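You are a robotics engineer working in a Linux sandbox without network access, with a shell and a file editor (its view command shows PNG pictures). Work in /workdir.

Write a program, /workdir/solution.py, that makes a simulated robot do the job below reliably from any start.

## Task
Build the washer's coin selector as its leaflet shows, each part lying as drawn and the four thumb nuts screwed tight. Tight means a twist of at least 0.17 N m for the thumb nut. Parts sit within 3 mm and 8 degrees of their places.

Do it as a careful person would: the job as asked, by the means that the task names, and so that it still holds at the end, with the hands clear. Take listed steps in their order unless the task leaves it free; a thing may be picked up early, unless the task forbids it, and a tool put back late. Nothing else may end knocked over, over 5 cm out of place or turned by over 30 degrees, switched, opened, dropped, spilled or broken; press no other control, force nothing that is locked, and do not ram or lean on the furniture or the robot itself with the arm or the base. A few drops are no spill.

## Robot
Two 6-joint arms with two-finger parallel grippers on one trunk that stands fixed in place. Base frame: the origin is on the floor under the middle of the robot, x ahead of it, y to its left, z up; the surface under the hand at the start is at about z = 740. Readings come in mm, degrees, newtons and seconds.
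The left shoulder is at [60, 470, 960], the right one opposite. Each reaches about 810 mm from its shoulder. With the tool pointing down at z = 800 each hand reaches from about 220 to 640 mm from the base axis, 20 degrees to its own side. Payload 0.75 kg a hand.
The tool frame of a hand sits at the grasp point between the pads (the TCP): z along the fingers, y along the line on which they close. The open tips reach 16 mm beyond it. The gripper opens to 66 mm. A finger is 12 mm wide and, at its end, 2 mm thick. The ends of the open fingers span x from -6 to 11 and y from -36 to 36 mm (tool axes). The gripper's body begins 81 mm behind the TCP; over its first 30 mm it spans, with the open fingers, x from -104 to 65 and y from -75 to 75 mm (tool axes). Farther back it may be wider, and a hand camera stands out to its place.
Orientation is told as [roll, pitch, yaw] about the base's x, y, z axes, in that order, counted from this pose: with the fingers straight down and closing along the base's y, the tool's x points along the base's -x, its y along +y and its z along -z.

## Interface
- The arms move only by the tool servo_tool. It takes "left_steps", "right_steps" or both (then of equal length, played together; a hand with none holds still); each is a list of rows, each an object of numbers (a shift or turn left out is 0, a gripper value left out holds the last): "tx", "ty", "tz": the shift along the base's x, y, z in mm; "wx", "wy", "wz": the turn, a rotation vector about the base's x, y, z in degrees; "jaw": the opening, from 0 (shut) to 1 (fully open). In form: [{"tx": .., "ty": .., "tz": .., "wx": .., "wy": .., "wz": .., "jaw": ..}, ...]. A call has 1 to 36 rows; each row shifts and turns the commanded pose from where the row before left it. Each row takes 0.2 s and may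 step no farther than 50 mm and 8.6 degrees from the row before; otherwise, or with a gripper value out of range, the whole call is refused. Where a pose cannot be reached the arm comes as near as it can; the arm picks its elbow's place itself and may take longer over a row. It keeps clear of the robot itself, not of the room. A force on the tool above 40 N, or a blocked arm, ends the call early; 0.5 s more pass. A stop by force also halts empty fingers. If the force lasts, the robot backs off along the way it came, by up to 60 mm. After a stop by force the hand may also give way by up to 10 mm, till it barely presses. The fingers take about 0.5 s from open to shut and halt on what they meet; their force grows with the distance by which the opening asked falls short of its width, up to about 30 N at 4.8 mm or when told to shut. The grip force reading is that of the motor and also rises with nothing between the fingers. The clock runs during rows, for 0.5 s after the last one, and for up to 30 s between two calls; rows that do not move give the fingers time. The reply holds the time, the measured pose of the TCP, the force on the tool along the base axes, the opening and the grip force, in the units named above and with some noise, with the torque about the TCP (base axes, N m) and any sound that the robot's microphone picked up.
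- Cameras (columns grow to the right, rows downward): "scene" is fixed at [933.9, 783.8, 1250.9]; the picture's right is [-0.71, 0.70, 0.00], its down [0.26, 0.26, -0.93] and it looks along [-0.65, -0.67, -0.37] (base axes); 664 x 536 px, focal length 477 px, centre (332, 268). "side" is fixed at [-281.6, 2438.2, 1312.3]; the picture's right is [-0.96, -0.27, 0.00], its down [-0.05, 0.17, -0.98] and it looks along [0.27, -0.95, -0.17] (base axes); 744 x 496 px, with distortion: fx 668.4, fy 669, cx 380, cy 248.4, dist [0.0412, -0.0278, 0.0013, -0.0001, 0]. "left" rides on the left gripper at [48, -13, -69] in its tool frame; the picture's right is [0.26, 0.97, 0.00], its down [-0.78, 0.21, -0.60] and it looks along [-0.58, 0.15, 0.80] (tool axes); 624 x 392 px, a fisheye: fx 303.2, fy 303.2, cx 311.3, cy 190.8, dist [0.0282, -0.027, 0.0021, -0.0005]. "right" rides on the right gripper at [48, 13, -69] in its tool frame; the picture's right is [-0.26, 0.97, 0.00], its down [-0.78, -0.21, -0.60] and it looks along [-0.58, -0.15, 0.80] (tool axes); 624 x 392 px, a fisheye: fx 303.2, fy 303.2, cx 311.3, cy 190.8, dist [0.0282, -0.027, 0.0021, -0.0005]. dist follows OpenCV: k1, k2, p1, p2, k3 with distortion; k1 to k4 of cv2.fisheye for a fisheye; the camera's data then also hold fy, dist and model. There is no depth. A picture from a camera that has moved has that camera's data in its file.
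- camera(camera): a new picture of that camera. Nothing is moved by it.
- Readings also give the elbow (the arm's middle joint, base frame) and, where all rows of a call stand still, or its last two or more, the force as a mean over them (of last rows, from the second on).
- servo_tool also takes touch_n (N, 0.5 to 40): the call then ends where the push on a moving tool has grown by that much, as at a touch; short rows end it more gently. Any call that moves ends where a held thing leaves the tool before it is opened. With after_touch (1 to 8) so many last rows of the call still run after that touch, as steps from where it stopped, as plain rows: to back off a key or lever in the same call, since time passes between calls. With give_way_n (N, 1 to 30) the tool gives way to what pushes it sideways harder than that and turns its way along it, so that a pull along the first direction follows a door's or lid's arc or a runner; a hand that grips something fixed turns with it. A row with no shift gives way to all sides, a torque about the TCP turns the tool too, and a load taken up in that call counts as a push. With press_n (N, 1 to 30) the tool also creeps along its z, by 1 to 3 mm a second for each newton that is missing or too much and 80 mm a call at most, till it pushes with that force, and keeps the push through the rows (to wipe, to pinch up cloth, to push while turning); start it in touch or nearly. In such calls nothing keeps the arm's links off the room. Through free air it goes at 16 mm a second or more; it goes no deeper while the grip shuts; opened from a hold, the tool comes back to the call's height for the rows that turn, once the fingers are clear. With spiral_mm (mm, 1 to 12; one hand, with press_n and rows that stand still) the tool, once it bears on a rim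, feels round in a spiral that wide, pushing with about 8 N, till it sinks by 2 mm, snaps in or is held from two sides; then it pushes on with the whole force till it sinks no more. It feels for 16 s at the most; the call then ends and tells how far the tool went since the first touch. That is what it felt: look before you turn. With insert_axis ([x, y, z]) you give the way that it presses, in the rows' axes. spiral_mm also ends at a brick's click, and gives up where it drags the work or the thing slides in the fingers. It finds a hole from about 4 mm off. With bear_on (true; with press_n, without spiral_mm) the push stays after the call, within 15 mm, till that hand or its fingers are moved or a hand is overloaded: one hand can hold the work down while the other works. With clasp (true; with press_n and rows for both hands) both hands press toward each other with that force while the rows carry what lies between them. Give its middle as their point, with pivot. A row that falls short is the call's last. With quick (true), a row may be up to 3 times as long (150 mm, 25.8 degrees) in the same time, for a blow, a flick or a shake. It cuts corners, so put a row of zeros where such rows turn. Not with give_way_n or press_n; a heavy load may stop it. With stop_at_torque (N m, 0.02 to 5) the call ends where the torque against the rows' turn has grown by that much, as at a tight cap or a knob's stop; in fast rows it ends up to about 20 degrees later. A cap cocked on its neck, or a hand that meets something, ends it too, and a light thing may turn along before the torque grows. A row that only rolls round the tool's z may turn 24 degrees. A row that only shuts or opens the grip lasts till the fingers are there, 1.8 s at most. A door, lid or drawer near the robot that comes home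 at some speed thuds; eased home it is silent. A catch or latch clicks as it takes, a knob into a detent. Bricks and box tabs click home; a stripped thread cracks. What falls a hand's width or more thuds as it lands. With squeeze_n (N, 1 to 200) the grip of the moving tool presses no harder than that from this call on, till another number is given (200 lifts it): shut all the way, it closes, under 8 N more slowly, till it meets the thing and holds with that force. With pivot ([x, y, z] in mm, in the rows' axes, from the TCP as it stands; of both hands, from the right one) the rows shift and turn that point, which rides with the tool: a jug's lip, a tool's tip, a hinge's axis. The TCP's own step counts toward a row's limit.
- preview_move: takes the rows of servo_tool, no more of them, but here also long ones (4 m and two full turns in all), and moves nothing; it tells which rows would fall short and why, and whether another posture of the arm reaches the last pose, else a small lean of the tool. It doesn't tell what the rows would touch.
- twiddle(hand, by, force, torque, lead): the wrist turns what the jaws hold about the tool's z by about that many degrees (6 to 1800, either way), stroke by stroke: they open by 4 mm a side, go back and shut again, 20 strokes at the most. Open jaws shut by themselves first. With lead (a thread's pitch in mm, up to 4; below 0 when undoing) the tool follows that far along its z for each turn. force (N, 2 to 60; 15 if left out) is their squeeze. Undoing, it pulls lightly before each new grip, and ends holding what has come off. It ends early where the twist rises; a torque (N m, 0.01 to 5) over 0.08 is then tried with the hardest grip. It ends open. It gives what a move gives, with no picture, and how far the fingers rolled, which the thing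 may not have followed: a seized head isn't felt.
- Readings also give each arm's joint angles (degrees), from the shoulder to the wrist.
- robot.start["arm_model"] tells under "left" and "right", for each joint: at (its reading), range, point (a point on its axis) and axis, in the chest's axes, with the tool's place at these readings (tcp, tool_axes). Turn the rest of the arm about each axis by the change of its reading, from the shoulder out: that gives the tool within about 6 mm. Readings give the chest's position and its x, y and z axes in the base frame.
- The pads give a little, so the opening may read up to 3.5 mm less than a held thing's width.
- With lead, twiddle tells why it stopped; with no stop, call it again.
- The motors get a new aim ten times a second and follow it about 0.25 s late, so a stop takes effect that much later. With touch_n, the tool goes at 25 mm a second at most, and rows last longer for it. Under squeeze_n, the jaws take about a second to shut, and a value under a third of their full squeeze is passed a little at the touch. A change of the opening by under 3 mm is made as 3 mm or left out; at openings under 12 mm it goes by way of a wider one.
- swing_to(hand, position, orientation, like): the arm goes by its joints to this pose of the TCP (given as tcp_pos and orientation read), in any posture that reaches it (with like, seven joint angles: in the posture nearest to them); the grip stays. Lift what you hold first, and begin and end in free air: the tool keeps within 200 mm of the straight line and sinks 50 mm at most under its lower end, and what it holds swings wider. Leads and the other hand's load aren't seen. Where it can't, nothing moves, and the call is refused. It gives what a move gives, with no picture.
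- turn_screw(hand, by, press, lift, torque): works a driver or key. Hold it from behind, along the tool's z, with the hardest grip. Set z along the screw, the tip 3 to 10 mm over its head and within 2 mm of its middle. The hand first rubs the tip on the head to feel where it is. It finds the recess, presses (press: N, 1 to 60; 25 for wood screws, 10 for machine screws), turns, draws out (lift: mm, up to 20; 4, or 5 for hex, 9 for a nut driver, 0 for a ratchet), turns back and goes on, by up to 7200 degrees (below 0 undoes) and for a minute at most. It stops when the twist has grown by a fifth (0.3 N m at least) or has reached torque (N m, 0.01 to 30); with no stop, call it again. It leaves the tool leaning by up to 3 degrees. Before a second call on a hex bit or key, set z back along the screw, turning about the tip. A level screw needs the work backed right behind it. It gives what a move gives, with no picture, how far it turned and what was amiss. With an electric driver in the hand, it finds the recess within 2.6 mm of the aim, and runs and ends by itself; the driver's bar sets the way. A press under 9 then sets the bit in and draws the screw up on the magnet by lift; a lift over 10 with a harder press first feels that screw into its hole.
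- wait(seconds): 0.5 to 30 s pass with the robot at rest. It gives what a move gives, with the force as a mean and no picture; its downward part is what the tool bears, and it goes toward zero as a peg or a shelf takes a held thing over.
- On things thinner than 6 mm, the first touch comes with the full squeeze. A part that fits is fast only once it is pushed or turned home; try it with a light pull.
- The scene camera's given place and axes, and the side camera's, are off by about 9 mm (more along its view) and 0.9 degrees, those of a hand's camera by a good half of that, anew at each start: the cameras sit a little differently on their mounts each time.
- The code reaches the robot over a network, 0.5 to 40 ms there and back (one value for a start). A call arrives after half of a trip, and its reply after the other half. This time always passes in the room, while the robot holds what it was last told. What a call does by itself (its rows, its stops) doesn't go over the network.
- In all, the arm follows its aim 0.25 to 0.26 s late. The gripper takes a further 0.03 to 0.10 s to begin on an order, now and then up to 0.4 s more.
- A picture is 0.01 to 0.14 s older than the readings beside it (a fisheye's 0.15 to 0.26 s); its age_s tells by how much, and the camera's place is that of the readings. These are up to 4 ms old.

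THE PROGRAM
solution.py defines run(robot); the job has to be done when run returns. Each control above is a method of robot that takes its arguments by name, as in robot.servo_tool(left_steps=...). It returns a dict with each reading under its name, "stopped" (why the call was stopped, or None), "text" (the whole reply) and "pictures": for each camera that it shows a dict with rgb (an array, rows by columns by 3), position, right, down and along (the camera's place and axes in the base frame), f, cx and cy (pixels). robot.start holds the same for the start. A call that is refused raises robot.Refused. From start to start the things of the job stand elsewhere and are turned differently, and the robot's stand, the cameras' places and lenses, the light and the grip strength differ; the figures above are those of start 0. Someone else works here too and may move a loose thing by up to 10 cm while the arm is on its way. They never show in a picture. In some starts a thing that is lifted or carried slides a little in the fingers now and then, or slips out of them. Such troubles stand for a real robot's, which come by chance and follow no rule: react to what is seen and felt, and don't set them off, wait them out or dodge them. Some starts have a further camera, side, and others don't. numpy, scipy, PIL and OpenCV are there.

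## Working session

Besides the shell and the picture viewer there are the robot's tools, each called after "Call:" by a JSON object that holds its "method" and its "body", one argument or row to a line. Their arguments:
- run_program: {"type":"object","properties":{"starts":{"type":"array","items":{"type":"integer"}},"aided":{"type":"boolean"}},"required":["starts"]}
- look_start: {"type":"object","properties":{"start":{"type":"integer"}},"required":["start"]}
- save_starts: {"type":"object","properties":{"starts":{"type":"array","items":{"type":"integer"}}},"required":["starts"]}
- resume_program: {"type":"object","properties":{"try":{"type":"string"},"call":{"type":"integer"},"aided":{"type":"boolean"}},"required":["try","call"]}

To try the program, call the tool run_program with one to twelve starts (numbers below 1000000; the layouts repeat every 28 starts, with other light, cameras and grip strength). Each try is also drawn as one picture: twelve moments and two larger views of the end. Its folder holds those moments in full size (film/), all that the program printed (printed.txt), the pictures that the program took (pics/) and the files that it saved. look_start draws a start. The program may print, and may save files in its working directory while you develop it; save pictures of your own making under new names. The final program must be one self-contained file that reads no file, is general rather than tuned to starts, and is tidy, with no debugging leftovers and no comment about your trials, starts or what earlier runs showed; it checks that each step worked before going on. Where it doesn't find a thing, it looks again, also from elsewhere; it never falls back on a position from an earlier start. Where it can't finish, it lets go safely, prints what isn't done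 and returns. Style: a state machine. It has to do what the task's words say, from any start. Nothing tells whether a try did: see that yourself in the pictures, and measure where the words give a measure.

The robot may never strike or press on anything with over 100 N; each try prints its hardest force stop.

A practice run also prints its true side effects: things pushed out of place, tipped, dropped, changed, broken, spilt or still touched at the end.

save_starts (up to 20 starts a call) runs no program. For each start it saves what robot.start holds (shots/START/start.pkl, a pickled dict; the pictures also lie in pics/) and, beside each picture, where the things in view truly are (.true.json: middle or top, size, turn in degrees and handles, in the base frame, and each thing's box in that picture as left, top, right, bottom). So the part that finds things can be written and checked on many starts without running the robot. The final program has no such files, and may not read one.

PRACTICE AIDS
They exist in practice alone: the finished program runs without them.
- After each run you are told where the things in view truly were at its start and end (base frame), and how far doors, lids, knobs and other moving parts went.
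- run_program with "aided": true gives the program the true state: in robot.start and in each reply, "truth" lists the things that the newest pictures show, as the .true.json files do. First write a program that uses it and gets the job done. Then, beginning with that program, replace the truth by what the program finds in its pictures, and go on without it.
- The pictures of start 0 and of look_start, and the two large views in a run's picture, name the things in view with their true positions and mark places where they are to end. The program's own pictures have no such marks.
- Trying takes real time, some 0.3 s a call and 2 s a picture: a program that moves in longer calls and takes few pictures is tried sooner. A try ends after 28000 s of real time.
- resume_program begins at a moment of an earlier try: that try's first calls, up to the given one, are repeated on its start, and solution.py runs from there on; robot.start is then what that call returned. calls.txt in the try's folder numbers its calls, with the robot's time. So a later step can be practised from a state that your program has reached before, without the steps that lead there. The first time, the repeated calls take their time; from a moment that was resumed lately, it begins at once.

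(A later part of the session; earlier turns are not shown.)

```bash
cd /workdir && cat src/c_vision.py src/e_calibration.py
```

```text
# ------------------------------------------------------------------------------------------------ pictures

class Picture:
    """A picture of a hand camera. `camera` is its pose; `blockers` lists (shape, pose, margin) that may hide things."""

    BINS = 8

    def __init__(self, data, camera, blockers=()):
        self.data, self.rgb = data, data["rgb"]
        self.camera, self.blockers = camera, list(blockers)
        self.focal = np.array([data["f"], data.get("fy", data["f"])])
        self.centre = np.array([data["cx"], data["cy"]])
        self.dist = np.asarray(data["dist"], float)[:4]
        self.size = np.array(self.rgb.shape[1::-1])
        self.smooth = cv2.GaussianBlur(self.rgb.astype(np.float32), (0, 0), 0.7)
        steps = np.linalg.norm(self.smooth[2::3, ::3] - self.smooth[:-2:3, ::3], axis=2) / 2
        self.faint = max(2.0, 2.5 * float(np.percentile(steps[steps > 0], 35)))
        self._responses = None

    @property
    def eye(self):
        return self.camera[:3, 3]

    def placed(self, camera, blockers):
        """The same picture with another pose of its camera and other blockers."""
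        other = copy.copy(self)
        other.camera, other.blockers = camera, list(blockers)
        return other

    def _stretch(self, theta):
        t, k = theta * theta, self.dist
        return 1 + t * (k[0] + t * (k[1] + t * (k[2] + t * k[3])))

    def project(self, points):
        c = (points - self.eye) @ self.camera[:3, :3]
        r = np.maximum(np.hypot(c[..., 0], c[..., 1]), 1e-9)
        theta = np.minimum(np.arctan2(r, c[..., 2]), 1.5)
        return self.centre + self.focal * c[..., :2] * (theta * self._stretch(theta) / r)[..., None]

    def rays(self, pixels):
        xy = (np.asarray(pixels, float) - self.centre) / self.focal
        r = np.maximum(np.linalg.norm(xy, axis=-1, keepdims=True), 1e-9)
        theta = r
        for _ in range(6):
            theta = r / self._stretch(theta)
        return np.concatenate([xy * np.sin(theta) / r, np.cos(theta)], -1) @ self.camera[:3, :3].T

    def onto(self, pixels, z):
        """Where the pixels' rays meet the level plane at height z."""
        way = self.rays(pixels)
        return self.eye + way * (z - self.eye[2]) / np.minimum(way[..., 2:], -0.02)

    def inside(self, pixels, border=4):
        lit = np.linalg.norm(pixels - self.centre, axis=-1) < 0.52 * self.size[0] - border
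        return lit & (pixels >= border).all(-1) & (pixels < self.size - 1 - border).all(-1)

    def shows(self, points, pixels=None):
        seen = self.inside(self.project(points) if pixels is None else pixels)
        for shape, T, margin in self.blockers:
            if seen.any():
                back = inverse(T)
                seen[seen] = ~shape.hides(carry(back, self.eye), carry(back, points[seen]), margin)
        return seen

    def colours(self, pixels):
        if not np.size(pixels):
            return np.zeros((0, 3))
        grid = np.asarray(pixels, np.float32).reshape(-1, np.shape(pixels)[-2], 2)
        found = cv2.remap(self.smooth, grid, None, cv2.INTER_LINEAR, borderMode=cv2.BORDER_REPLICATE)
        return found.reshape(np.shape(pixels)[:-1] + (3,))

    def responses(self):
        """For each of BINS directions, how clearly an edge runs across that direction within a pixel or so."""
        if self._responses is None:
            image = cv2.GaussianBlur(self.smooth, (0, 0), 0.7)
            gx, gy = (cv2.Sobel(image, cv2.CV_32F, dx, 1 - dx, scale=0.125) for dx in (1, 0))
            xx, yy, xy = (gx * gx).sum(2), (gy * gy).sum(2), (gx * gy).sum(2)
            power = np.sqrt((xx - yy) ** 2 + 4 * xy ** 2) + 1e-6
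            strength = power / (power + self.faint ** 2)
            crest = strength * np.sqrt(power / cv2.dilate(power, np.ones((5, 5))))
            maps = []
            for k in range(self.BINS):
                double = 2 * np.pi * k / self.BINS
                along = np.maximum(((xx - yy) * np.cos(double) + 2 * xy * np.sin(double)) / power, 0)
                maps.append(cv2.dilate(np.uint8(255 * crest * along * along), np.ones((3, 3))))
            self._responses = np.array(maps)
        return self._responses

    def trace(self, shape, T):
        """The visible edge samples of a shape: points, pixels, normals (outward on silhouettes), silhouette flags."""
        points, outward, visible = shape.outline(carry(inverse(T), self.eye))
        if shape.is_polished:
            visible &= np.maximum(shape.edges[:, 6:9] @ T[2, :3], shape.edges[:, 9:12] @ T[2, :3]) > 0.6
        points = carry(T, points[visible])
        pixels = self.project(points)
        seen = self.shows(points, pixels)
        points, pixels, outward = points[seen], pixels[seen], outward[visible][seen] @ T[:3, :3].T
        along = self.project(points + 0.2 * shape.edges[visible, 3:6][seen] @ T[:3, :3].T) - pixels
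        normals = unit(along[:, ::-1] * [-1, 1])
        flip = ((self.project(points + 0.2 * outward) - pixels) * normals).sum(1) < 0
        normals[flip] *= -1
        return points, pixels, normals, outward.any(1)

    def nearest_edges(self, pixels, normals, span):
        """Along each normal, the offset of the likeliest edge within span pixels, and how clear it is (0 to 1)."""
        s = np.arange(-span - 1, span + 1.01, 0.5)
        grid = pixels[:, None] + s[None, :, None] * normals[:, None]
        side = normals[:, None, ::-1] * [-1.2, 1.2]
        before, middle, after = (self.colours(grid + k * side) for k in (-1, 0, 1))
        profile = (before + middle + after) / 3
        slope = np.linalg.norm(profile[:, 2:] - profile[:, :-2], axis=2)
        lengthwise = np.linalg.norm(after - before, axis=2)[:, 2:-2] / 2.4
        peak, s = slope[:, 1:-1], s[2:-2]
        clear = peak ** 2 / (peak ** 2 + self.faint ** 2 + 4 * lengthwise ** 2)
        clear *= (peak >= slope[:, :-2]) & (peak > slope[:, 2:])
        worth = clear * np.sqrt(peak / (peak.max(1, keepdims=True) + 1e-6)) * np.exp(-2 * (s / span) ** 2)
        i, j = np.arange(len(pixels)), worth.argmax(1)
        a, b, c = slope[i, j], slope[i, j + 1], slope[i, j + 2]
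        return s[j] + np.clip(0.25 * (a - c) / np.minimum(a - 2 * b + c, -1e-6), -0.3, 0.3), clear[i, j]

    def best_shift(self, shape, T, span):
        """Slides the shape's edges over the picture by up to span pixels. Returns the best score and pose."""
        _, pixels, normals, _ = self.trace(shape, T)
        if len(pixels) < 12:
            return 0.0, T
        every = max(1, len(pixels) // 90)
        bins = np.round(np.arctan2(normals[:, 1], normals[:, 0]) * self.BINS / np.pi).astype(int) % self.BINS
        steps = np.arange(-span, span + 1, 1 if span <= 8 else 2)
        u, v = (np.clip(pixels[::every, k, None].round().astype(int) + steps, 0, self.size[k] - 1) for k in (0, 1))
        scores = self.responses()[bins[::every, None, None], v[:, :, None], u[:, None, :]].mean(0) / 255
        row, column = np.unravel_index(scores.argmax(), scores.shape)
        middle = pixels.mean(0)
        old, new = self.rays([middle, middle + [steps[column], steps[row]]])
        return float(scores[row, column]), shifted(T, (new - old) * np.linalg.norm(T[:3, 3] - self.eye))


class Fit:
    """A fitted pose with its covariance. `score` is the share of its edges that the pictures confirm, and `weakest`
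    is that share among the edges of the least confirmed direction."""

    def __init__(self, T, score=0.0, weakest=0.0, count=0, covariance=np.eye(6) * 1e4):
        self.T, self.score, self.weakest, self.count, self.covariance = T, score, weakest, count, covariance


SWELLING = 0.2
DIRECTIONS = np.array([np.cos(np.arange(6) * np.pi / 6), np.sin(np.arange(6) * np.pi / 6)])


def fit_pose(shape, pictures, T, weights, spans=(6, 4, 3, 2), expected=None):
    """Draws the shape's edges onto those of the pictures, held by a prior of the given weights about `expected`.

    Blur and glare let a thing look a little larger or smaller than it is; that swelling is a seventh unknown."""
    expected = T if expected is None else expected
    prior = block_diag(weights.T @ weights, SWELLING ** -2)
    result = Fit(T)
    for span in spans:
        seen = []
        for picture in pictures:
            points, pixels, normals, silhouette = picture.trace(shape, T)
            if len(points) >= 6:
                offsets, clear = picture.nearest_edges(pixels, normals, span)
                slopes = np.stack([((picture.project(points + 0.05 * e) - pixels) * normals).sum(1) / 0.05
                                   for e in np.eye(3)], 1)
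                J = np.c_[np.radians(np.cross(points - T[:3, 3], slopes)), slopes, silhouette * np.linalg.norm(slopes, axis=1)]
                seen.append((J, offsets, clear, np.where(silhouette | shape.is_polished, 1.0, 0.5), normals))
        if not seen:
            return Fit(T)
        J, offsets, clear, worth, normals = (np.concatenate(column) for column in zip(*seen))
        noise = 0.4 * np.sqrt(max(1.0, len(J) / 40))
        off_prior, step = np.r_[step_between(expected, T), 0], np.zeros(7)
        for scale in (span / 2, span / 3, span / 4):
            w = worth * clear / (1 + ((offsets - J @ step) / max(scale, 0.6)) ** 2) / noise ** 2
            information = J.T @ (J * w[:, None]) + prior
            step = np.linalg.solve(information, J.T @ (w * offsets) - prior @ off_prior)
        T, step[6] = nudged(T, step[:6]), np.clip(step[6], -2 * SWELLING, 2 * SWELLING)
        agree = clear * np.exp(-0.5 * ((offsets - J @ step) / 0.9) ** 2)
        shares = worth[:, None] * (normals @ DIRECTIONS) ** 6
        result = Fit(T, float(agree @ worth / worth.sum()), float((agree @ shares / (shares.sum(0) + 0.5)).min()), len(J),
                     np.linalg.inv(information)[:6, :6])
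    return result




# ------------------------------------------------------------------------------------------------ calibration

def find_mount(arm, pictures):
    """Finds where the camera sits against the open fingers, from the mean of pictures with various backgrounds."""
    opening = pictures[0].opening
    mean = Picture({**pictures[0].data, "rgb": np.mean([p.rgb for p in pictures], axis=0, dtype=np.float32)}, arm.given_mount)
    shape = finger_edges(opening)
    points, pixels, normals, _ = mean.trace(shape, np.eye(4))
    cores = mean.project(np.array([3, opening / 2 + 3, -5]) * np.c_[np.ones(len(points)), np.sign(points[:, 1]), np.ones(len(points))])
    outward = 4 * normals * np.sign(((pixels - cores) * normals).sum(1, keepdims=True))
    steps = np.arange(-19.5, 20, 1.5)
    offsets = np.stack(np.meshgrid(steps[3:-3], steps[3:-3], steps), -1).reshape(-1, 3)
    tried = mean.project(points[None, ::2] + offsets[:, None])
    outer, inner = (np.log(mean.colours(tried + k * outward[::2]).max(-1) + 25) for k in (1, -1))
    best = offsets[np.clip(outer - inner, -0.7, 0.7).mean(1).argmax()]
    fit = fit_pose(shape, [mean], pose(t=best), stiffness(0.35, 6), (8, 6, 4, 3, 2), np.eye(4))
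    note("mount", arm.side, step_between(np.eye(4), fit.T), fit.score)  #D
    if fit.score > 0.7:
        arm.mount = inverse(fit.T) @ arm.given_mount
    return fit.score > 0.7


def level_grid(frame, us, vs):
    """Points of a frame's level plane, with rows along its first axis and columns along its second."""
    return carry(frame, np.stack(np.meshgrid(us, vs, [0], indexing="ij"), -1)[:, :, 0])


def top_view(picture, points):
    """The colours at a grid of points, and where the picture shows them."""
    pixels = picture.project(points)
    seen = picture.shows(points.reshape(-1, 3), pixels.reshape(-1, 2))
    return picture.colours(pixels), seen.reshape(points.shape[:2])


def greenness(rgb):
    return (rgb[..., 1] - rgb[..., 0]) / (rgb[..., 1] + rgb[..., 0] + 20)


def guess_plate(picture):
    """The pose of the grey, plate-sized patch in the green mat, with a score from 0 to 1."""
    steps = np.arange(-80, 81) * 4.0
    points = level_grid(pose(t=picture.onto(picture.centre + [0, -70], PLATE_TOP)), steps, steps)
    rgb, seen = top_view(picture, points)
    green = np.clip((greenness(rgb) - 0.02) / 0.06, 0, 1) * seen
    grey = np.clip(3.5 - 10 * np.ptp(rgb, axis=2) / (rgb.max(2) + 20), 0, 1) * (1 - green) * seen
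    best = (0.0, np.eye(4))
    grid = level_grid(np.eye(4), steps[45:-45], steps[45:-45])
    for turn in range(-110, -69, 5):
        outside = (np.abs(grid @ spin(turn * EZ))[..., :2] - [97, 67]).max(-1)
        inner, outer = (((outside > low) & (outside < low + 18)).astype(np.float32) for low in (-20, 2))
        shares = [cv2.filter2D(layer.astype(np.float32), -1, ring / ring.sum(), borderType=cv2.BORDER_CONSTANT)
                  for layer, ring in ((grey - green, inner), (green, outer))]
        score = np.minimum(*shares) + 0.5 * (shares[0] + shares[1])
        if score.max() / 2 > best[0]:
            best = (score.max() / 2, pose(spin(turn * EZ), points[np.unravel_index(score.argmax(), score.shape)]))
    return best


def search_plate(picture, guess, spread, tries):
    """Fits the plate from a rough guess, then from poses scattered round the best so far by `spread` mm."""
    random = np.random.default_rng(0)
    best = Fit(guess)
    for attempt in range(tries):
        scatter = random.normal(size=6) * spread * [0.3, 0.3, 0.3, 0.5, 0.5, 0.8] * (attempt > 0)
        start = picture.best_shift(PLATE, nudged(best.T if attempt % 2 else guess, scatter), int(2 * spread))[1]
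        fit = fit_pose(PLATE, [picture], start, stiffness(3, 10), (12, 8, 6, 4, 3, 2))
        best = fit if fit.score > best.score else best
        if best.score > 0.5 and attempt >= 2:
            break
    return best


class Calibration:
    """Learns the plate's pose, and how the true joints and fingers of both arms differ from their readings, from
    sightings of the plate."""

    ARM_SPREAD = [2.0] * 6 + [0.3] * 3 + [1.2] * 3
    NOISE = np.diag([0.08] * 3 + [0.25] * 3) ** 2

    def __init__(self, arms):
        self.arms, self.sightings, self.plate = arms, [], None
        self.counts = {arm.side: 0 for arm in arms}
        self.state, self.prior_state = np.zeros((2, 6 + 12 * len(arms)))
        self.information = self.prior = np.diag(np.array([0.05, 0.05, 20, 100, 100, 1.0] + self.ARM_SPREAD * len(arms)) ** -2)

    def loosen(self):
        """Allows for the plate having been pushed since it was last seen."""
        covariance = np.linalg.inv(self.information)
        covariance[2:5, 2:5] += np.diag([5.0, 20.0, 20.0]) ** 2
        self.sightings, self.prior_state, self.prior = [], self.state.copy(), np.linalg.inv(covariance)

    def add(self, picture, fit):
        if self.plate is None:
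            self.plate = self.first_plate = pose(spin(heading(fit.T[:, 0]) * EZ), [*fit.T[:2, 3], PLATE_TOP])
        self.sightings.append((picture.arm, picture.joints, inverse(picture.tool) @ fit.T,
                               np.linalg.inv(fit.covariance + self.NOISE)))
        self.counts[picture.arm.side] += 1
        for _ in range(3):
            self.improve()

    def improve(self):
        information, gradient = self.prior, self.prior @ (self.state - self.prior_state)
        for arm, joints, plate_in_tool, weight in self.sightings:
            flange, slopes = forward(arm.shoulder, joints + arm.offsets)
            seen = flange @ arm.flange @ plate_in_tool
            error = step_between(self.plate, seen)
            J, first = np.zeros((6, len(self.state))), 6 + 12 * self.arms.index(arm)
            J[:, :6] = -np.eye(6)
            J[:, first:first + 12] = lever(seen[:3, 3] - flange[:3, 3]) @ np.c_[slopes, np.kron(np.eye(2), flange[:3, :3])]
            if self.counts[arm.side] > 4 and len(self.sightings) > 1:
                weight = weight / (1 + error @ weight @ error / 30)
            information = information + J.T @ weight @ J
            gradient = gradient + J.T @ weight @ error
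        self.state, self.information = self.state - np.linalg.solve(information, gradient), information
        self.plate = nudged(self.first_plate, self.state[:6])
        for arm, values in zip(self.arms, self.state[6:].reshape(-1, 12)):
            arm.offsets, arm.flange = values[:6], nudged(np.eye(4), values[6:])
```

```bash
cd /workdir && cat src/f_world.py src/h_finding.py
```

```text
# ------------------------------------------------------------------------------------------------ what is where

class Thing:
    """A part at the pose T. `seat` is its pose on the plate once it has been fitted there. A nut stands `height` over
    its seat until it is screwed down."""

    def __init__(self, kind, T, score=0.0, seat=None):
        self.kind, self.T, self.score, self.seat = kind, T, score, seat
        self.height, self.is_tight = kind.short_of_seat, False
        self.failed_holds = []


class Load:
    """A part in the fingers, at the pose T in the tool's frame. `anchor` is that pose as the grip left it."""

    def __init__(self, thing, grip, T):
        self.thing, self.grip, self.T, self.anchor = thing, grip, T, T

    @property
    def corners(self):
        return carry(self.T, self.thing.kind.shape.corners if self.thing.kind is not COVER else body_cloud(COVER)[::3])


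@lru_cache(maxsize=None)
def cloud_of(shape_or_solid):
    """Points all over a shape, for finding how near the gripper comes to it."""
    solids = getattr(shape_or_solid, "solids", [shape_or_solid])
    rims = [solid.edges[:, :3] for solid in solids]
    return np.vstack(rims + [(rim[::2] + solid.middle) / 2 + (rim[::2] - solid.middle) * EZ / 2 for rim, solid in zip(rims, solids)])


def sheet_cloud(width, depth, z):
    return np.stack(np.meshgrid(np.linspace(-width / 2, width / 2, 25), np.linspace(-depth / 2, depth / 2, 18), [z]), -1).reshape(-1, 3)


PLATE_CLOUD = np.vstack([cloud_of(solid) for solid in PLATE_SOLIDS])
COVER_SHEET = sheet_cloud(194, 134, -7.0)


def body_cloud(kind):
    return np.r_[cloud_of(kind.shape), COVER_SHEET] if kind is COVER else cloud_of(kind.shape)


@lru_cache(maxsize=None)
def mass_centre(kind):
    volumes = [ConvexHull(solid.corners).volume for solid in kind.shape.solids]
    return np.average([solid.corners.mean(0) for solid in kind.shape.solids], axis=0, weights=volumes)


def mass_height(kind, ups):
    """How high the centre of mass lies over a level floor when these directions of the part point up."""
    return (ups @ (mass_centre(kind) - kind.shape.corners).T).max(-1)


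def same_rest(kind, a, b):
    if kind.is_round:
        return any(abs((twin[:3, :3] @ a)[2] - b[2]) < 0.3 for twin in kind.twins)
    return any(angle(twin[:3, :3] @ a, b) < 20 for twin in kind.twins)


@lru_cache(maxsize=None)
def rests_of(kind):
    """The directions in the part that point up when it rests on a level floor, beginning with upright."""
    rests = [EZ]
    if kind in (COVER, ANVIL):
        return rests + [EY] * (kind is ANVIL)
    around = np.array([spin(EZ * turn) @ [0.1, 0, 1] for turn in range(0, 360, 30)])
    faces = -Solid(kind.shape.corners).planes[:, :3]
    for up in unit(faces[np.argsort(mass_height(kind, faces))]):
        stable = (mass_height(kind, unit(around @ aligning(EZ, up).T)) > mass_height(kind, up)).all()
        if stable and not any(same_rest(kind, up, rest) for rest in rests):
            rests.append(up)
    return rests


def attitudes(kind, up, step):
    """The different turns, about `step` degrees apart, of a part that rests with this direction up."""
    if kind.is_round and abs(up[2]) > 0.9:
        return [aligning(up, EZ)]
    twofold = any(angle(twin[:3, :3] @ up, up) < 1 or kind.is_round for twin in kind.twins[1:])
    span = 180 if twofold else 360
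    return [spin(EZ * turn) @ aligning(up, EZ) for turn in np.linspace(0, span, round(span / step), endpoint=False)]


def resting_height(kind, R, floor):
    return floor + (kind.half_height if kind is COVER else -(kind.shape.corners @ R[2]).min())


def nearest_twin(kind, T, like):
    """Among the poses in which the part looks as it does at T, the one that is turned most like `like`."""
    twins = [T @ twin for twin in kind.twins]
    if kind.is_round:
        twins = [pose(aligning(like[:3, 2], twin[:3, 2]) @ like[:3, :3], T[:3, 3]) for twin in twins]
    return min(twins, key=lambda twin: np.linalg.norm(step_between(like, twin)[:3]))


def pinched(kind, grip, T):
    """The part's pose in the tool's frame after the pads have squared and centred it, from the pose T before."""
    across, middle = T[:3, :3] @ grip.across, carry(T, grip.middle)
    by_flank = kind.is_round and abs(grip.across[2]) < 0.5
    R = aligning(T[:3, 2], T[:3, 2] * [1, 0, 1]) if by_flank else aligning(across, EY * np.sign(across[1]))
    return pose(R @ T[:3, :3], R @ (T[:3, 3] - middle) + middle * [1, 0, 1])


def settled(kind, T, floor):
    """The pose into which a part falls that is let go at T just over a level floor."""
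    if kind.is_round:
        ups = [EZ, -EZ, unit(T[2, :3] * [1, 1, 0])]
    else:
        ups = [twin[:3, :3] @ up for up in rests_of(kind) for twin in kind.twins]
    R = aligning(T[:3, :3] @ max(ups, key=lambda up: up @ T[2, :3]), EZ) @ T[:3, :3]
    return pose(R, [*T[:2, 3], resting_height(kind, R, floor)])


class World:
    def __init__(self, calibration):
        self.calibration, self.things = calibration, []
        self.mat, self.leaflet = None, None

    @property
    def plate(self):
        return self.calibration.plate

    def pose_of(self, thing):
        return thing.T if thing.seat is None else self.plate @ thing.seat

    def missing(self, kind):
        return len(kind.seats) - sum(thing.kind is kind for thing in self.things)

    def open_seats(self, kind):
        return [seat for seat in kind.seats if not any(thing.seat is seat for thing in self.things)]

    def loose(self, kind):
        return [thing for thing in self.things if thing.kind is kind and thing.seat is None]

    def slack_nuts(self):
        return [thing for thing in self.things if thing.kind is NUT and thing.seat is not None and not thing.is_tight]

    def uncovered(self):
        """The parts that are not under the cover."""
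        is_open = bool(self.open_seats(COVER))
        return [thing for thing in self.things if is_open or thing.seat is None or thing.kind in (COVER, NUT)]

    def when_due(self, thing):
        """The world as it will be when this part's turn has come."""
        later, kinds = copy.copy(self), KINDS[:KINDS.index(thing.kind) + 1]
        later.things = [other for other in self.things if other is thing or other.kind not in kinds]
        later.things += [Thing(kind, None, seat=seat) for kind in kinds for seat in kind.seats]
        return later

    def explains(self, place):
        """Whether a known part lies at this place."""
        clouds = (carry(self.pose_of(thing), body_cloud(thing.kind) if thing.seat is None else cloud_of(thing.kind.shape))
                  for thing in self.uncovered())
        return any(np.linalg.norm(cloud[:, :2] - place[:2], axis=1).min() < 10 for cloud in clouds)

    def mat_depth(self, points):
        """How far inside the mat's border the points lie."""
        return (MAT_HALF - np.abs(carry(inverse(self.mat), points)[..., :2])).min(-1)

    def plate_depth(self, points):
        return (np.array([97, 67]) - np.abs(carry(inverse(self.plate), points)[..., :2])).min(-1)

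    def outward(self, point):
        """The level direction in which the mat's nearest border is crossed."""
        uv = carry(inverse(self.mat), point)[:2]
        axis = np.argmin(MAT_HALF - np.abs(uv))
        return self.mat[:3, axis] * np.sign(uv[axis])

    def floor(self, points, margin=0.0):
        top = PLATE_TOP + COVER_TOP * (not self.open_seats(COVER))
        return np.where(self.plate_depth(points) > -margin, top, np.where(self.mat_depth(points) > -margin, MAT, TABLE))

    def walls(self):
        """The tall things behind the mat, as (shape, pose)."""
        return [(BASKET, self.mat)] + ([] if self.leaflet is None else [(LEAFLET, self.leaflet)])

    def wall_gap(self, points):
        return min(shape.distance(carry(inverse(T), points)).min() for shape, T in self.walls())

    def cloud(self, without=None):
        """Points on everything low."""
        parts = [carry(self.plate, PLATE_CLOUD), carry(self.mat, cloud_of(BATTENS))]
        parts += [carry(self.pose_of(thing), body_cloud(thing.kind)) for thing in self.things if thing is not without]
        return np.vstack(parts)

    def fitted_blockers(self, plate, without=None):
        """The fitted parts on a plate at this pose, as Picture takes things that may hide others."""
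        return [(thing.kind.shape, plate @ thing.seat, 0.6) for thing in self.things
                if thing.seat is not None and thing is not without]

    def blockers(self, without=None):
        return [] if self.mat is None else [(MAT_SLAB, self.mat, 0.0)] + self.fitted_blockers(self.plate, without)


# ------------------------------------------------------------------------------------------------ finding things

def green_picture(picture):
    """The picture with nothing in it but the borders of green areas."""
    green = np.clip(greenness(picture.smooth) / 0.08, -1, 1)[..., None] * np.full(3, 60.0) + 128
    return Picture({**picture.data, "rgb": np.uint8(green)}, picture.camera, picture.blockers)


def find_mat(pictures):
    """The mat's pose from pictures that show all of it, or None."""
    points = level_grid(pose(t=(0, 0, MAT)), np.arange(100, 900, 5.0), np.arange(-850, 850, 5.0))
    votes = np.zeros(points.shape[:2])
    for picture in pictures:
        rgb, seen = top_view(picture, points)
        votes += np.sign(greenness(rgb) - 0.02) * seen / np.linalg.norm(points - picture.eye, axis=2) ** 4
    _, labels, stats, _ = cv2.connectedComponentsWithStats(cv2.morphologyEx(np.uint8(votes > 0), cv2.MORPH_OPEN, np.ones((5, 5))))
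    if len(stats) < 2:
        return None
    patch = points[labels == 1 + stats[1:, cv2.CC_STAT_AREA].argmax()]
    centre, sides, turn = cv2.minAreaRect(patch[:, :2].astype(np.float32))
    turn = (turn + 90 * (sides[1] > sides[0])) % 180 - 180
    fit = fit_pose(MAT_GREEN, [green_picture(picture) for picture in pictures], pose(spin(turn * EZ), (*centre, MAT)),
                   stiffness([0.02, 0.02, 2], [10, 10, 0.1]), (16, 10, 6, 4))
    note("mat", sides, fit.score, fit.T[:3, 3], heading(fit.T[:, 0]))  #D
    return fit.T if np.abs(np.sort(sides)[::-1] - 2 * MAT_HALF).max() < 60 else None


def find_leaflet(mat, pictures):
    """The pose of the leaflet on its easel behind the mat, or None."""
    guesses = [mat @ pose(spin(turn * EZ) @ spin(LEAFLET_SLOPE * EX), (u, 235, -7))
               for u in range(-200, 201, 40) for turn in (-5, 0, 5)]
    prior = stiffness([0.1, 0.1, 4], [20, 20, 0.5])
    best = max((fit_pose(LEAFLET, pictures, guess, prior, (28, 16, 8, 4, 2)) for guess in guesses), key=lambda fit: fit.score)
    note("leaflet", best.score, (inverse(mat) @ best.T)[:3, 3], heading((inverse(mat) @ best.T)[:, 0]))  #D
    return best.T if best.score > 0.25 else None


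CELL = 1.5
BENCH_US, BENCH_VS = np.arange(-560, 560, CELL), np.arange(-203, 275, CELL)


def colour_gap(rgb, ground):
    """How much colours differ from a ground colour, in hue and in brightness; 1 is a clear difference."""
    ratio = np.log((rgb + 25) / (ground + 25.0))
    light = ratio.mean(-1, keepdims=True)
    return np.linalg.norm(ratio - light, axis=-1) / 0.12, np.abs(light[..., 0]) / 0.35


def oddness(rgb, on_green):
    """From 0 to 1: how much each colour of a top view differs from its surroundings, unless it runs on in a line."""
    image = np.uint8(np.clip(rgb, 0, 255))
    grounds = [cv2.medianBlur(image, 35)]
    for axis in (0, 1):
        index = np.clip(np.arange(0, image.shape[axis], 3) + np.arange(-56, 57, 7)[:, None], 0, image.shape[axis] - 1)
        grounds.append(cv2.resize(np.median(np.take(image, index, axis), axis), image.shape[1::-1]))
    odd = np.min([np.hypot(*colour_gap(rgb, ground)) for ground in grounds], axis=0)
    if on_green.sum() > 2000:
        unlike_mat = 1.3 * colour_gap(rgb, np.median(rgb[on_green], axis=0))[0]
        odd = np.where(on_green, np.maximum(np.minimum(odd, unlike_mat), np.minimum(unlike_mat, 1 - greenness(rgb) / 0.04)), odd)
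    return odd ** 4 / (1 + odd ** 4)


def odd_map(world, pictures, with_plate):
    """The bench's grid of points, and how odd they look in the pictures that show them best."""
    points = level_grid(shifted(world.mat, 3 * EZ), BENCH_US, BENCH_VS)
    on_plate = world.plate_depth(points) > 0
    points[on_plate, 2] = world.floor(points[on_plate]) + (7 if with_plate else 0)
    green = (world.mat_depth(points) > 10) & ~on_plate
    total, weights = np.zeros(green.shape), np.full(green.shape, 1e-9)
    fixed = [(shape, T, 3.0) for shape, T in world.walls()] + [(BATTENS, world.mat, 3.0), (PLATE_BLOCK, world.plate, 4.0)]
    for picture in pictures:
        foot = carry(inverse(world.mat), picture.eye)
        window = np.ix_(np.abs(BENCH_US - foot[0]) < 240, np.abs(BENCH_VS - foot[1]) < 280)
        rgb, seen = top_view(picture.placed(picture.camera, picture.blockers + fixed), points[window])
        weight = seen * (200 / np.linalg.norm(points[window] - picture.eye, axis=2)) ** 8
        total[window] += oddness(rgb, seen & green[window]) * weight
        weights[window] += weight
    return points, total / weights * (weights > 0.003)


def odd_places(points, odd):
    """The middles of the odd patches, the oddest first."""
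    solid = cv2.morphologyEx(cv2.GaussianBlur(odd, (0, 0), 1.5), cv2.MORPH_OPEN, np.ones((4, 4)))
    places = []
    while solid.max() > 0.22 and len(places) < 60:
        peak = np.unravel_index(solid.argmax(), solid.shape)
        labels = cv2.connectedComponents(np.uint8(solid > 0.5 * solid[peak]))[1]
        patch = (labels == labels[peak]) & (np.linalg.norm(points - points[peak], axis=2) < 70)
        places.append(points[patch].mean(0))
        solid[cv2.dilate(np.uint8(patch), np.ones((7, 7))) > 0] = 0
    return places


def along_ray(picture, T, z):
    """T, slid along the camera's line of sight to the height z."""
    way = T[:3, 3] - picture.eye
    return pose(T[:3, :3], picture.eye + way * (z - picture.eye[2]) / way[2])


def supports(world, kind, place, upright):
    """The floors that a part at this place may rest on, each with a tilt that an edge under it may give it."""
    level = np.eye(3)
    if kind is COVER:
        return [(MAT + 14, level), (MAT, level)]
    depth, hinge_line = world.mat_depth(place), np.cross(EZ, world.outward(place))
    found = [(MAT, level)] * int(depth > -9) + [(TABLE, level)] * int(depth < 3)
    if upright and -kind.shape.reach - 3 < depth < 8:
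        found += [(TABLE, spin(hinge_line * tilt)) for tilt in (16, 30)]
    depth = world.plate_depth(place)
    if depth > -kind.shape.reach:
        top = float(world.floor(place, kind.shape.reach))
        tilts = [spin(spin(EZ * turn) @ EX * 22) for turn in range(0, 360, 60)]
        found = found * int(depth < 3) + [(top, level)] + [(top if depth > 0 else MAT, tilt) for tilt in tilts]
    return found


def candidates(world, kind, picture, place, span_mm, rests):
    """Poses of a part of this kind near the place that match the picture, the best first, as (score, pose)."""
    span = int(span_mm * picture.focal[0] / np.linalg.norm(place - picture.eye))
    found = []
    for up in rests:
        for floor, tilt in supports(world, kind, place, up[2] > 0.99):
            for R in attitudes(kind, up, min(15, 190 / kind.shape.reach)):
                z = resting_height(kind, tilt @ R, floor)
                score, T = picture.best_shift(kind.shape, along_ray(picture, pose(tilt @ R, place), z), span)
                found.append((score, along_ray(picture, T, z)))
    return sorted(found, key=lambda entry: -entry[0])


def lying_prior(world, kind, T):
    """How far a part's pose may be from one that is guessed from its support."""
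    at_edge = abs(world.mat_depth(T[:3, 3]) + kind.shape.reach / 2) < kind.shape.reach / 2 + 8
    if at_edge or world.plate_depth(T[:3, 3]) > -kind.shape.reach and kind is not COVER:
        return stiffness([5, 5, 8], [10, 10, 2])
    return stiffness([0.6, 0.6, 8], [10, 10, 1.2])


def refit(world, kind, picture, T, span_mm):
    """Fits the part to a picture, from a pose that may be off sideways by span_mm."""
    span = int(span_mm * picture.focal[0] / np.linalg.norm(T[:3, 3] - picture.eye))
    T = along_ray(picture, picture.best_shift(kind.shape, T, span)[1], T[2, 3])
    fits = [fit_pose(kind.shape, [picture], T @ like, lying_prior(world, kind, T), (4, 3, 2)) for like in kind.lookalikes]
    return max(fits, key=lambda fit: fit.score)


def best_views(pictures, place, count):
    """The pictures that show the place and its surroundings from nearest."""
    around = place + np.array([[0, 0, 0], [14, 0, 0], [-14, 0, 0], [0, 14, 0], [0, -14, 0]])
    clear = [picture for picture in pictures if picture.shows(around).all()]
    return sorted(clear, key=lambda picture: np.linalg.norm(picture.eye - place))[:count]


def tinted(tint, colours):
    """The share of the colours that have the tint. Those that glare may have paled count less."""
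    hsv = cv2.cvtColor(np.float32(colours).reshape(1, -1, 3) / 255, cv2.COLOR_RGB2HSV)[0]
    hsv[:, 0] = (hsv[:, 0] + 90) % 360 - 90
    low, high = np.array(tint).T
    within = (hsv >= low) & (hsv <= high + 0.01)
    paled = (hsv[:, 2] > 0.6) & (hsv[:, 1] < 0.5) & (within[:, 0] | (hsv[:, 1] < 0.13) | (hsv[:, 2] > 0.97))
    return float(np.maximum(within.all(1), 0.45 * paled).mean())


def likeness(kind, picture, fit):
    """From 0 to 1: how much what the picture shows at the fitted pose looks like such a part."""
    inner = carry(fit.T, np.vstack([(cloud_of(solid)[::3] - solid.middle) * 0.7 + solid.middle for solid in kind.shape.solids]))
    inner = inner[picture.shows(inner) & (inner[:, 2] > fit.T[2, 3] + 3 if kind.shape.is_polished else True)]
    if len(inner) < 5:
        return 0.0
    share = tinted(kind.tint, picture.colours(picture.project(inner)))
    if kind is SWITCH:
        button = picture.project(carry(fit.T, (cloud_of(kind.shape.solids[1]) - [-8, 8, 0]) * 0.6 + [-8, 8.5, 0]))
        share = min(share, 0.45) + min(tinted(RED, picture.colours(button)), 0.3) / 2
    return (fit.score + fit.weakest) / 2 * min(1.0, 0.4 + share)


def recognise(world, kind, views, place, span_mm=14):
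    """The likeliest part of this kind near the place."""
    def best_among(rests):
        best = Thing(kind, pose(t=place))
        for _, T in candidates(world, kind, views[0], place, span_mm, rests)[:4]:
            fit = refit(world, kind, views[0], T, 1)
            score = likeness(kind, views[0], fit)
            best = Thing(kind, fit.T, score) if score > best.score else best
        others = [likeness(kind, view, refit(world, kind, view, best.T, 8)) for view in views[1:]]
        best.score = np.mean(sorted([best.score, *others])[-2:])
        return best

    upright = best_among([EZ])
    tipped = [up for up in rests_of(kind)[1:] if mass_height(kind, up) < 12.5]
    if not tipped or upright.score > 0.62 and world.mat_depth(place) > 10:
        return upright
    other = best_among(tipped)
    other.score -= 0.06
    return max(upright, other, key=lambda thing: thing.score)


def find_again(world, thing, picture):
    """The part near its known pose. That pose is preferred to other ways of lying which look much the same."""
    fit = refit(world, thing.kind, picture, thing.T, 12)
    same = Thing(thing.kind, fit.T, likeness(thing.kind, picture, fit))
    if same.score > 0.62:
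        return same
    other = recognise(world, thing.kind, [picture], thing.T[:3, 3])
    return other if other.score > same.score + 0.07 else same


def find_at_seat(world, thing, pictures):
    """A fitted part in or over its seat, from pictures that are told in the plate's frame."""
    kind, seat = thing.kind, thing.seat
    others = world.fitted_blockers(np.eye(4), without=thing) + [(POCKETS, np.eye(4), 0.0)]
    views = [picture.placed(picture.camera, picture.blockers + others) for picture in pictures]
    finds = []
    for rise in {0.0, kind.short_of_seat or 4.0, kind.catch}:
        fit = fit_pose(kind.shape, views, shifted(seat, rise * EZ), stiffness(3, 2.5), (5, 3, 2))
        share = np.median([likeness(kind, view, Fit(fit.T, 1.0, 1.0)) for view in views])
        finds.append(Thing(kind, fit.T, fit.score * share + 0.04 * (rise <= kind.short_of_seat)))
    return max(finds, key=lambda found: found.score)


def is_home(thing, found):
    step = step_between(thing.seat, found.T)
    return (found.score > 0.3 and np.linalg.norm(step[:3]) < 7 and np.linalg.norm(step[3:5]) < 2.8
            and -4 < step[5] < 2.3 + (0 if thing.is_tight else thing.kind.short_of_seat))


def overlap(world, a, b, gap=0.0):
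    """Whether two parts come nearer to each other than the gap."""
    A, B = world.pose_of(a), world.pose_of(b)
    return np.linalg.norm(A[:3, 3] - B[:3, 3]) < a.kind.shape.reach + b.kind.shape.reach + gap and \
        a.kind.shape.distance(carry(inverse(A) @ B, cloud_of(b.kind.shape))).min() < gap


def take_stock(world, pictures, near=None, with_plate=False):
    """Adds the missing parts that the pictures show to the world. Returns the finds that are too doubtful for that."""
    def accept(things, least):
        for thing in sorted(things, key=lambda thing: -thing.score):
            if thing.score > least and world.missing(thing.kind) and not any(overlap(world, thing, other, -1.0) for other in world.things):
                world.things.append(thing)
                note("  found", thing.kind.name, thing.score, thing.T[:3, 3], "tilt", angle(thing.T[:3, 2], EZ))  #D

    places = [place for place in odd_places(*odd_map(world, pictures, with_plate)) if world.wall_gap(place) > 4]
    if near is not None:
        places = [place for place in places if 8 < np.linalg.norm(place - near) < 40] + [near]
    finds, disc = [], level_grid(np.eye(4), *[np.arange(-10, 11, 2.0)] * 2)
    for place in places:
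        views = best_views(pictures, place, 3)
        if views and not world.explains(place):
            kinds = [kind for kind in KINDS if world.missing(kind)
                     and max(tinted(kind.tint, view.colours(view.project(place + disc))) for view in views) > 0.12]
            things = [recognise(world, kind, views, place) for kind in kinds]
            accept(things, 0.66)
            finds += things
    accept(finds, 0.53 if near is None else 0.47)
    return [thing for thing in finds if thing.score > 0.25 and thing not in world.things]
```

```bash
cd /workdir && cat src/g_plans.py
```

```text
# ------------------------------------------------------------------------------------------------ choosing a hold

PAD = np.array([3.3, 0.0, 13.0])
HOVER = 40.0
NO_WAY = 1e3


def lean_of(tools):
    return np.degrees(np.arccos(np.clip(-tools[..., 2, 2], -1, 1)))


def strain(arm, tools, rises=(0.0, 55.0)):
    """For a stack of tool poses: a cost that grows as the arm nears its limits there or straight above."""
    cost = 0.0
    for rise in rises:
        raised = tools.copy()
        raised[..., 2, 3] += rise
        _, dip, bend, roll, pitch, twist = np.moveaxis(arm.joints_for(raised), -1, 0)
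        for margin, comfortable in ((-9.2 - dip, 7), (dip + 135, 10), (bend - 18, 18), (150 - bend, 10), (pitch - 15, 14),
                                    (120 - pitch, 8), (110 - np.abs(roll), 40), (168 - np.abs(twist), 15)):
            cost = cost + np.where(margin < 0, NO_WAY, 1.5 * np.clip(1 - margin / comfortable, 0, 1) ** 2)
    return cost


def viewpoint(arm, target, distance, turn=0.0, least_lean=-15):
    """The most upright pose that the arm takes with ease in which the target lies `distance` beyond its TCP."""
    facing = spin(EZ * heading(target - arm.shoulder))
    turns = [facing @ spin(-EY * lean) @ spin(EZ * turn) @ TOOL_DOWN for lean in range(least_lean, 66, 5)]
    tools = np.array([pose(R, target - R @ [-12, 0, distance]) for R in turns])
    return tools[np.argmin(strain(arm, tools, [0.0]) + 0.1 * np.arange(len(tools)))]


def way_up(tool):
    """The steepest way along which open fingers leave a part without sweeping sideways."""
    return unit(EZ - tool[:3, 1] * tool[2, 1])


def room(world, tool, opening, cloud):
    """How near the fingers come to the cloud, the floor or the walls, or half of how near the gripper's body comes."""
    hand = fingers(round(opening))
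    local = carry(inverse(tool), cloud)
    corners, body = carry(tool, hand.corners), carry(tool, GRIPPER_SKIN)
    gaps = [(corners[:, 2] - world.floor(corners, 3)).min() + 1, (body[:, 2] - world.floor(body, 6)).min() / 2,
            world.wall_gap(corners), world.wall_gap(body) / 2]
    if len(local):
        gaps += [hand.distance(local).min(), GRIPPER_BODY.distance(local).min() / 2]
    return float(min(gaps))


def crowding(gap):
    return NO_WAY if gap < 0.5 else 6 * max(0.0, 1 - gap / 4) ** 2


class Hold:
    """A grip with the tool's pose in the part's frame."""

    def __init__(self, grip, tool, cost=0.0):
        self.grip, self.tool, self.cost = grip, tool, cost

    def fits(self, kind):
        """Whether both pads bear on the grip, without the fingers meeting the rest of the part first."""
        local = carry(inverse(self.tool), body_cloud(kind))
        x, y, z = local.T
        on_pad = (z < 14.5) & (np.abs(x - PAD[0]) < 9 - z / 4)
        return (all((on_pad & (side * y > self.grip.width / 2 - 1.2)).any() for side in (1, -1))
                and fingers(round(self.grip.width + 2)).distance(local).min() > 0.4)


def holds_of(kind, T):
    """The ways to hold a part that lies at T: each level grip, from both sides, with several leans and depths."""
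    holds, up = [], T[2, :3]
    for grip in kind.grips:
        if abs(grip.across @ up) > 0.6:
            continue
        down = unit(grip.across * (grip.across @ up) - up)
        for across in (grip.across, -grip.across):
            for lean in range(-50, 51, 5):
                z = spin(across * lean) @ down
                R = np.c_[np.cross(across, z), across, z]
                for lift, cost in ((0.0, 0.0), (2.0, 0.4), (4.0, 1.5)):
                    holds.append(Hold(grip, pose(R, grip.middle - lift * down - R @ PAD), cost + grip.cost))
    return holds


def spins_of(kind, T):
    """T, and for a round part the poses that look the same."""
    return [T @ pose(spin(EZ * turn)) for turn in range(0, 360, 15)] if kind.is_round else [T]


def squared(kind, T):
    """T, with a round part that lies on its side turned until its x axis is level."""
    if kind.is_round and abs(T[2, 2]) < 0.75:
        x = unit(np.cross(T[:3, 2], EZ))
        return pose(np.c_[x, np.cross(T[:3, 2], x), T[:3, 2]], T[:3, 3])
    return T


def swung(poses, vectors, pivots):
    """A stack of poses, each turned by its rotation vector about its pivot."""
    R = Rotation.from_rotvec(vectors.reshape(-1, 3), degrees=True).as_matrix().reshape(vectors.shape + (3,))
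    result = poses.copy()
    result[..., :3, :3] = R @ poses[..., :3, :3]
    result[..., :3, 3] = np.einsum("...ij,...j->...i", R, poses[..., :3, 3] - pivots) + pivots
    return result


class Stance:
    """One end of a move: the tool's pose, and the opening with which the fingers come or go."""

    def __init__(self, tool, opening, cost):
        self.tool, self.opening, self.cost = tool, opening, cost


class Site:
    """One end of a move: for each hold, the tool poses that serve there and what they cost."""

    def __init__(self, world, arm, cloud, holds, tools, costs, gaps):
        self.world, self.cloud, self.holds, self.gaps = world, cloud, holds, gaps
        self.tools = tools.reshape(len(holds), -1, 4, 4)
        self.costs = np.broadcast_to(costs, tools.shape[:-2]).reshape(len(holds), -1).astype(float)
        self.costs[self.tools[..., 2, 2] > -0.5] = NO_WAY
        useful = self.costs < NO_WAY
        self.costs[useful] += strain(arm, self.tools[useful]) + (lean_of(self.tools[useful]) / 22) ** 2
        self.least = self.costs.min(1)

    def best(self, index, ceiling):
        """The cheapest stance for a hold once the room round the gripper is counted, if it costs under ceiling."""
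        found = None
        for variant in np.argsort(self.costs[index])[:12]:
            cost, tool = self.costs[index, variant], self.tools[index, variant]
            for extra, gap in enumerate(self.gaps):
                if cost + 0.7 * extra >= ceiling:
                    break
                opening = min(self.holds[index].grip.width + gap, FULL_OPENING)
                near = self.cloud[np.abs(self.cloud[:, :2] - tool[:2, 3]).max(1) < (190 if lean_of(tool) > 25 else 70)]
                total = cost + 0.7 * extra + crowding(room(self.world, tool, opening, near))
                if total < ceiling:
                    found, ceiling = Stance(tool, opening, total), total
        return found


def tools_for(holds, poses):
    return np.array(poses)[None] @ np.array([hold.tool for hold in holds])[:, None]


def pick_site(world, arm, thing, holds, T):
    """The tool may come askew, tipped or turned about the upright, since the pads square the part as they shut."""
    is_upright = abs(T[2, 2]) >= 0.75
    tools = tools_for(holds, spins_of(thing.kind, T) if is_upright else [T])
    skews = [0] if thing.kind.is_round and is_upright else range(-40, 41, 8)
    errors = [(tip, skew) for tip in ([0] if len(skews) == 1 else range(-12, 13, 4)) for skew in skews]
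    pads, axes = tools[..., :3, 3] + tools[..., :3, :3] @ PAD, unit(np.cross(tools[..., :3, 1], EZ))
    tools = np.stack([swung(swung(tools, axes * tip, pads), 0 * axes + EZ * skew, pads) for tip, skew in errors], 2)
    return Site(world, arm, world.cloud(), holds, tools, np.abs(errors) @ [0.4, 0.35], (18, 13, 9, 28))


def seat_site(world, arm, thing, holds, seat):
    kind = thing.kind
    poses = [T for twin in kind.twins for T in spins_of(kind, world.plate @ seat @ twin)]
    return Site(world, arm, world.cloud(without=thing), holds, tools_for(holds, poses), 0.0, (8, 5))


def floor_site(world, arm, thing, holds, poses, costs):
    """The part may be let go aslant, if that leaves the tool more upright and the part falls into its rest."""
    kind, poses = thing.kind, np.array(poses)
    tools = tools_for(holds, poses)
    axes = unit(np.cross(tools[..., :3, 2], -EZ))
    all_tools, all_costs = [], []
    for slant in [0] if kind is COVER else [0, 12, 24, 31, 38]:
        ups = [np.einsum("pji,hpj->hpi", poses[:, :3, :3], EZ * np.cos(a) - np.cross(axes, EZ) * np.sin(a))
               for a in np.radians([slant, slant + 7, slant + 9])]
        heights = [mass_height(kind, up) for up in ups]
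        slanted = swung(tools, axes * slant, carry_each(poses, mass_centre(kind)))
        slanted[..., 2, 3] += heights[0] - mass_height(kind, poses[:, 2, :3])
        all_tools.append(slanted)
        all_costs.append(costs + 0.7 * (slant / 12) ** 2 + NO_WAY * (slant > 0) * ((heights[2] < heights[1]) | (lean_of(tools) < slant)))
    return Site(world, arm, world.cloud(without=thing), holds, np.stack(all_tools, 2), np.stack(all_costs, 2), (8, 5))


def carry_each(poses, point):
    return poses[..., :3, :3] @ point + poses[..., :3, 3]


class Move:
    def __init__(self, arm, hold, pick, place, to_seat):
        self.arm, self.hold, self.pick, self.place, self.to_seat = arm, hold, pick, place, to_seat
        self.cost = hold.cost + pick.cost + place.cost


def cheapest_move(world, arms, thing, place_site, to_seat, ceiling):
    """The cheapest way to take the thing from where it lies to place_site(arm, holds), or None."""
    T = squared(thing.kind, thing.T)
    holds, best = holds_of(thing.kind, T), None
    for hold in holds:
        hold.cost += sum(2 + 3 * (angle(failed.tool[:3, 2], hold.tool[:3, 2]) < 12)
                         for failed in thing.failed_holds if failed.grip is hold.grip)
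    for arm in arms if holds else []:
        source = pick_site(world, arm, thing, holds, T)
        if source.least.min() >= ceiling:
            continue
        target = place_site(arm, holds)
        least = source.least + target.least + [hold.cost for hold in holds]
        for index in np.argsort(least)[:150]:
            hold = holds[index]
            if least[index] >= ceiling:
                break
            pick = hold.fits(thing.kind) and source.best(index, ceiling - hold.cost - target.least[index])
            place = pick and target.best(index, ceiling - hold.cost - pick.cost)
            if place:
                best = Move(arm, hold, pick, place, to_seat)
                ceiling = best.cost
    return best


def free_spots(world, arms, thing):
    """Clear places on the mat for setting a part down: two that both arms reach, and two that suit each arm."""
    kind = thing.kind
    points = level_grid(world.mat, np.arange(-420, 421, 10), np.arange(-145, 141, 10)).reshape(-1, 3)
    cloud = world.cloud(without=thing)[:, :2]
    if kind is COVER:
        clear = cKDTree(cloud / [67, 97]).query(points[:, :2] / [67, 97], p=np.inf)[0] * 67 - 60
    else:
        clear = np.minimum(cKDTree(cloud).query(points[:, :2])[0], world.mat_depth(points) + 8) - kind.shape.reach
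    cramped = np.where(clear < 12, NO_WAY, 6 * np.clip(1 - clear / 60, 0, 1) ** 2)
    reaches = np.array([np.linalg.norm((points - arm.shoulder)[:, :2], axis=1) for arm in arms])
    spots = []
    for cost in [np.clip(reaches.max(0) - 560, 0, None) / 25, *(np.abs(reaches - 380) / 60)]:
        cost = cost + cramped
        for _ in range(2):
            if cost.min() < NO_WAY:
                spots.append(points[cost.argmin()])
                cost = cost + NO_WAY * (np.linalg.norm(points - spots[-1], axis=1) < 70)
    return spots


def onward_costs(world, arms, thing, poses, seat):
    """For upright poses of the part on the mat: what it costs to take it from each to its seat."""
    holds, costs = holds_of(thing.kind, poses[0]), np.full(len(poses), 25.0)
    for arm in arms:
        target = seat_site(world, arm, thing, holds, seat)
        least = target.least + [hold.cost for hold in holds]
        for index in np.argsort(least)[:40]:
            place = least[index] < 25 and holds[index].fits(thing.kind) and target.best(index, 25)
            if place:
                tools = tools_for([holds[index]], [T for upright in poses for T in spins_of(thing.kind, upright)])[0]
                picks = (strain(arm, tools) + (lean_of(tools) / 22) ** 2).reshape(len(poses), -1).min(1)
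                costs = np.minimum(costs, picks + place.cost + holds[index].cost)
    return costs


def resting_places(world, arms, thing, seat):
    """Poses in which the part may be set down on its way to the seat, and what the rest of the way costs from each."""
    kind, spots = thing.kind, free_spots(world, arms, thing)
    turns = (0, 180) if kind is COVER else range(0, 360, 30)

    def laid(up):
        return [pose(R, [*spot[:2], resting_height(kind, R, MAT)])
                for spot in spots for R in (spin(EZ * (turn + heading(world.mat[:, 0]))) @ aligning(up, EZ) for turn in turns)]

    if not spots:
        return [], []
    upright = laid(EZ)
    onward = onward_costs(world, arms, thing, upright, seat)
    flips = [twin for twin in kind.twins if twin[2, 2] < 0][:1]
    poses = upright + [T @ flip for flip in flips for T in upright]
    costs = list(onward) * (1 + len(flips))
    if max((twin[:3, :3] @ thing.T[2, :3])[2] for twin in kind.twins) < 0.75:
        lies = squared(kind, thing.T)[2, :3]
        ups = [lies] if kind.is_round and abs(lies[2]) < 0.75 else \
            [EY, -EY] if kind.is_round else [twin[:3, :3] @ up for up in rests_of(kind)[1:] for twin in kind.twins]
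        for up in ups:
            if abs(up[2]) < 0.5 and mass_height(kind, up) < 13:
                poses += laid(up)
                costs += [onward.min() + 14] * len(upright)
    return poses, np.array(costs)


def plan_relay(world, arms, thing, relay_cost=0.0, ceiling=120.0, seat=None):
    """The move that takes the thing to a place on the mat from which it gets to a seat most easily, or None."""
    poses, costs = resting_places(world, arms, thing, world.open_seats(thing.kind)[0] if seat is None else seat)
    return cheapest_move(world, arms, thing, lambda arm, holds: floor_site(world, arm, thing, holds, poses, costs + relay_cost),
                         False, ceiling) if poses else None


def plan_move(world, arms, thing, seat, relay_cost=5.0):
    """The next move of the thing: to its seat, or onto the mat where it then lies better. None if there is no way."""
    direct = None
    if abs(thing.T[2, 2]) > 0.993 and (thing.T[2, 2] > 0 or any(twin[2, 2] < 0 for twin in thing.kind.twins)):
        direct = cheapest_move(world, arms, thing, lambda arm, holds: seat_site(world, arm, thing, holds, seat), True, 40)
    if direct and direct.cost < relay_cost + 2:
        return direct
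    return plan_relay(world, arms, thing, relay_cost, direct.cost if direct else 120.0, seat) or direct


def gets_hemmed_in(world, arms, thing):
    """Whether a part beside the plate will be much harder to pick up when its turn has come than it is now."""
    def cost(world):
        T = squared(thing.kind, thing.T)
        move = cheapest_move(world, arms, thing, lambda arm, holds: pick_site(world, arm, thing, holds, T), False, 120.0)
        return move.cost if move else NO_WAY

    return world.plate_depth(thing.T[:3, 3]) > -130 and cost(world.when_due(thing)) > cost(world) + 8


class Stroke:
    """A way to turn a nut: the arm, its tool's first pose in the plate's frame, and how far it turns from there."""

    OPENING = 42.0

    def __init__(self, arm, tool, span):
        self.arm, self.tool, self.span = arm, tool, span


def plan_stroke(world, arms, nut):
    """The longest stroke round a nut on its stud, or None. Far from the shoulder, the tool leans all along it."""
    middle, cloud = carry(world.pose_of(nut), NUT.grips[0].middle), world.cloud(without=nut)
    strokes = []
    for arm in arms:
        for lean in (0, 12, 18, 24, 30, 35):
            turns = [spin(EZ * (heading(middle - arm.shoulder) + turn)) @ spin(-EY * lean) @ TOOL_DOWN for turn in range(144, -145, -8)]
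            tools = np.array([pose(R, middle - R @ PAD) for R in turns])
            easy = strain(arm, tools, (0.0, 35.0)) < 4.5
            easy[easy] = [room(world, tool, Stroke.OPENING, cloud) > 2.5 for tool in tools[easy]]
            runs = [np.r_[easy[first:], False].argmin() for first in range(len(tools))]
            if max(runs) > 3:
                strokes.append(Stroke(arm, inverse(world.plate) @ tools[np.argmax(runs)], 8 * (max(runs) - 1)))
    return max(strokes, key=lambda stroke: stroke.span - lean_of(stroke.tool), default=None)


def pairings(world, arms, kind):
    """Pairs of a loose part and an open seat, beginning with those that share out the parts best."""
    things, seats = world.loose(kind), world.open_seats(kind)

    def stretch(arm, T):
        return max(0.0, np.linalg.norm((T[:3, 3] - arm.shoulder)[:2]) - 500) ** 2

    costs = np.array([[min(stretch(arm, thing.T) + stretch(arm, world.plate @ seat) for arm in arms) for seat in seats]
                      for thing in things]).reshape(len(things), len(seats))
    best = list(zip(*linear_sum_assignment(costs)))
    return [(things[i], seats[j]) for i, j in sorted(np.ndindex(costs.shape), key=lambda pair: (pair not in best, costs[pair]))]
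```

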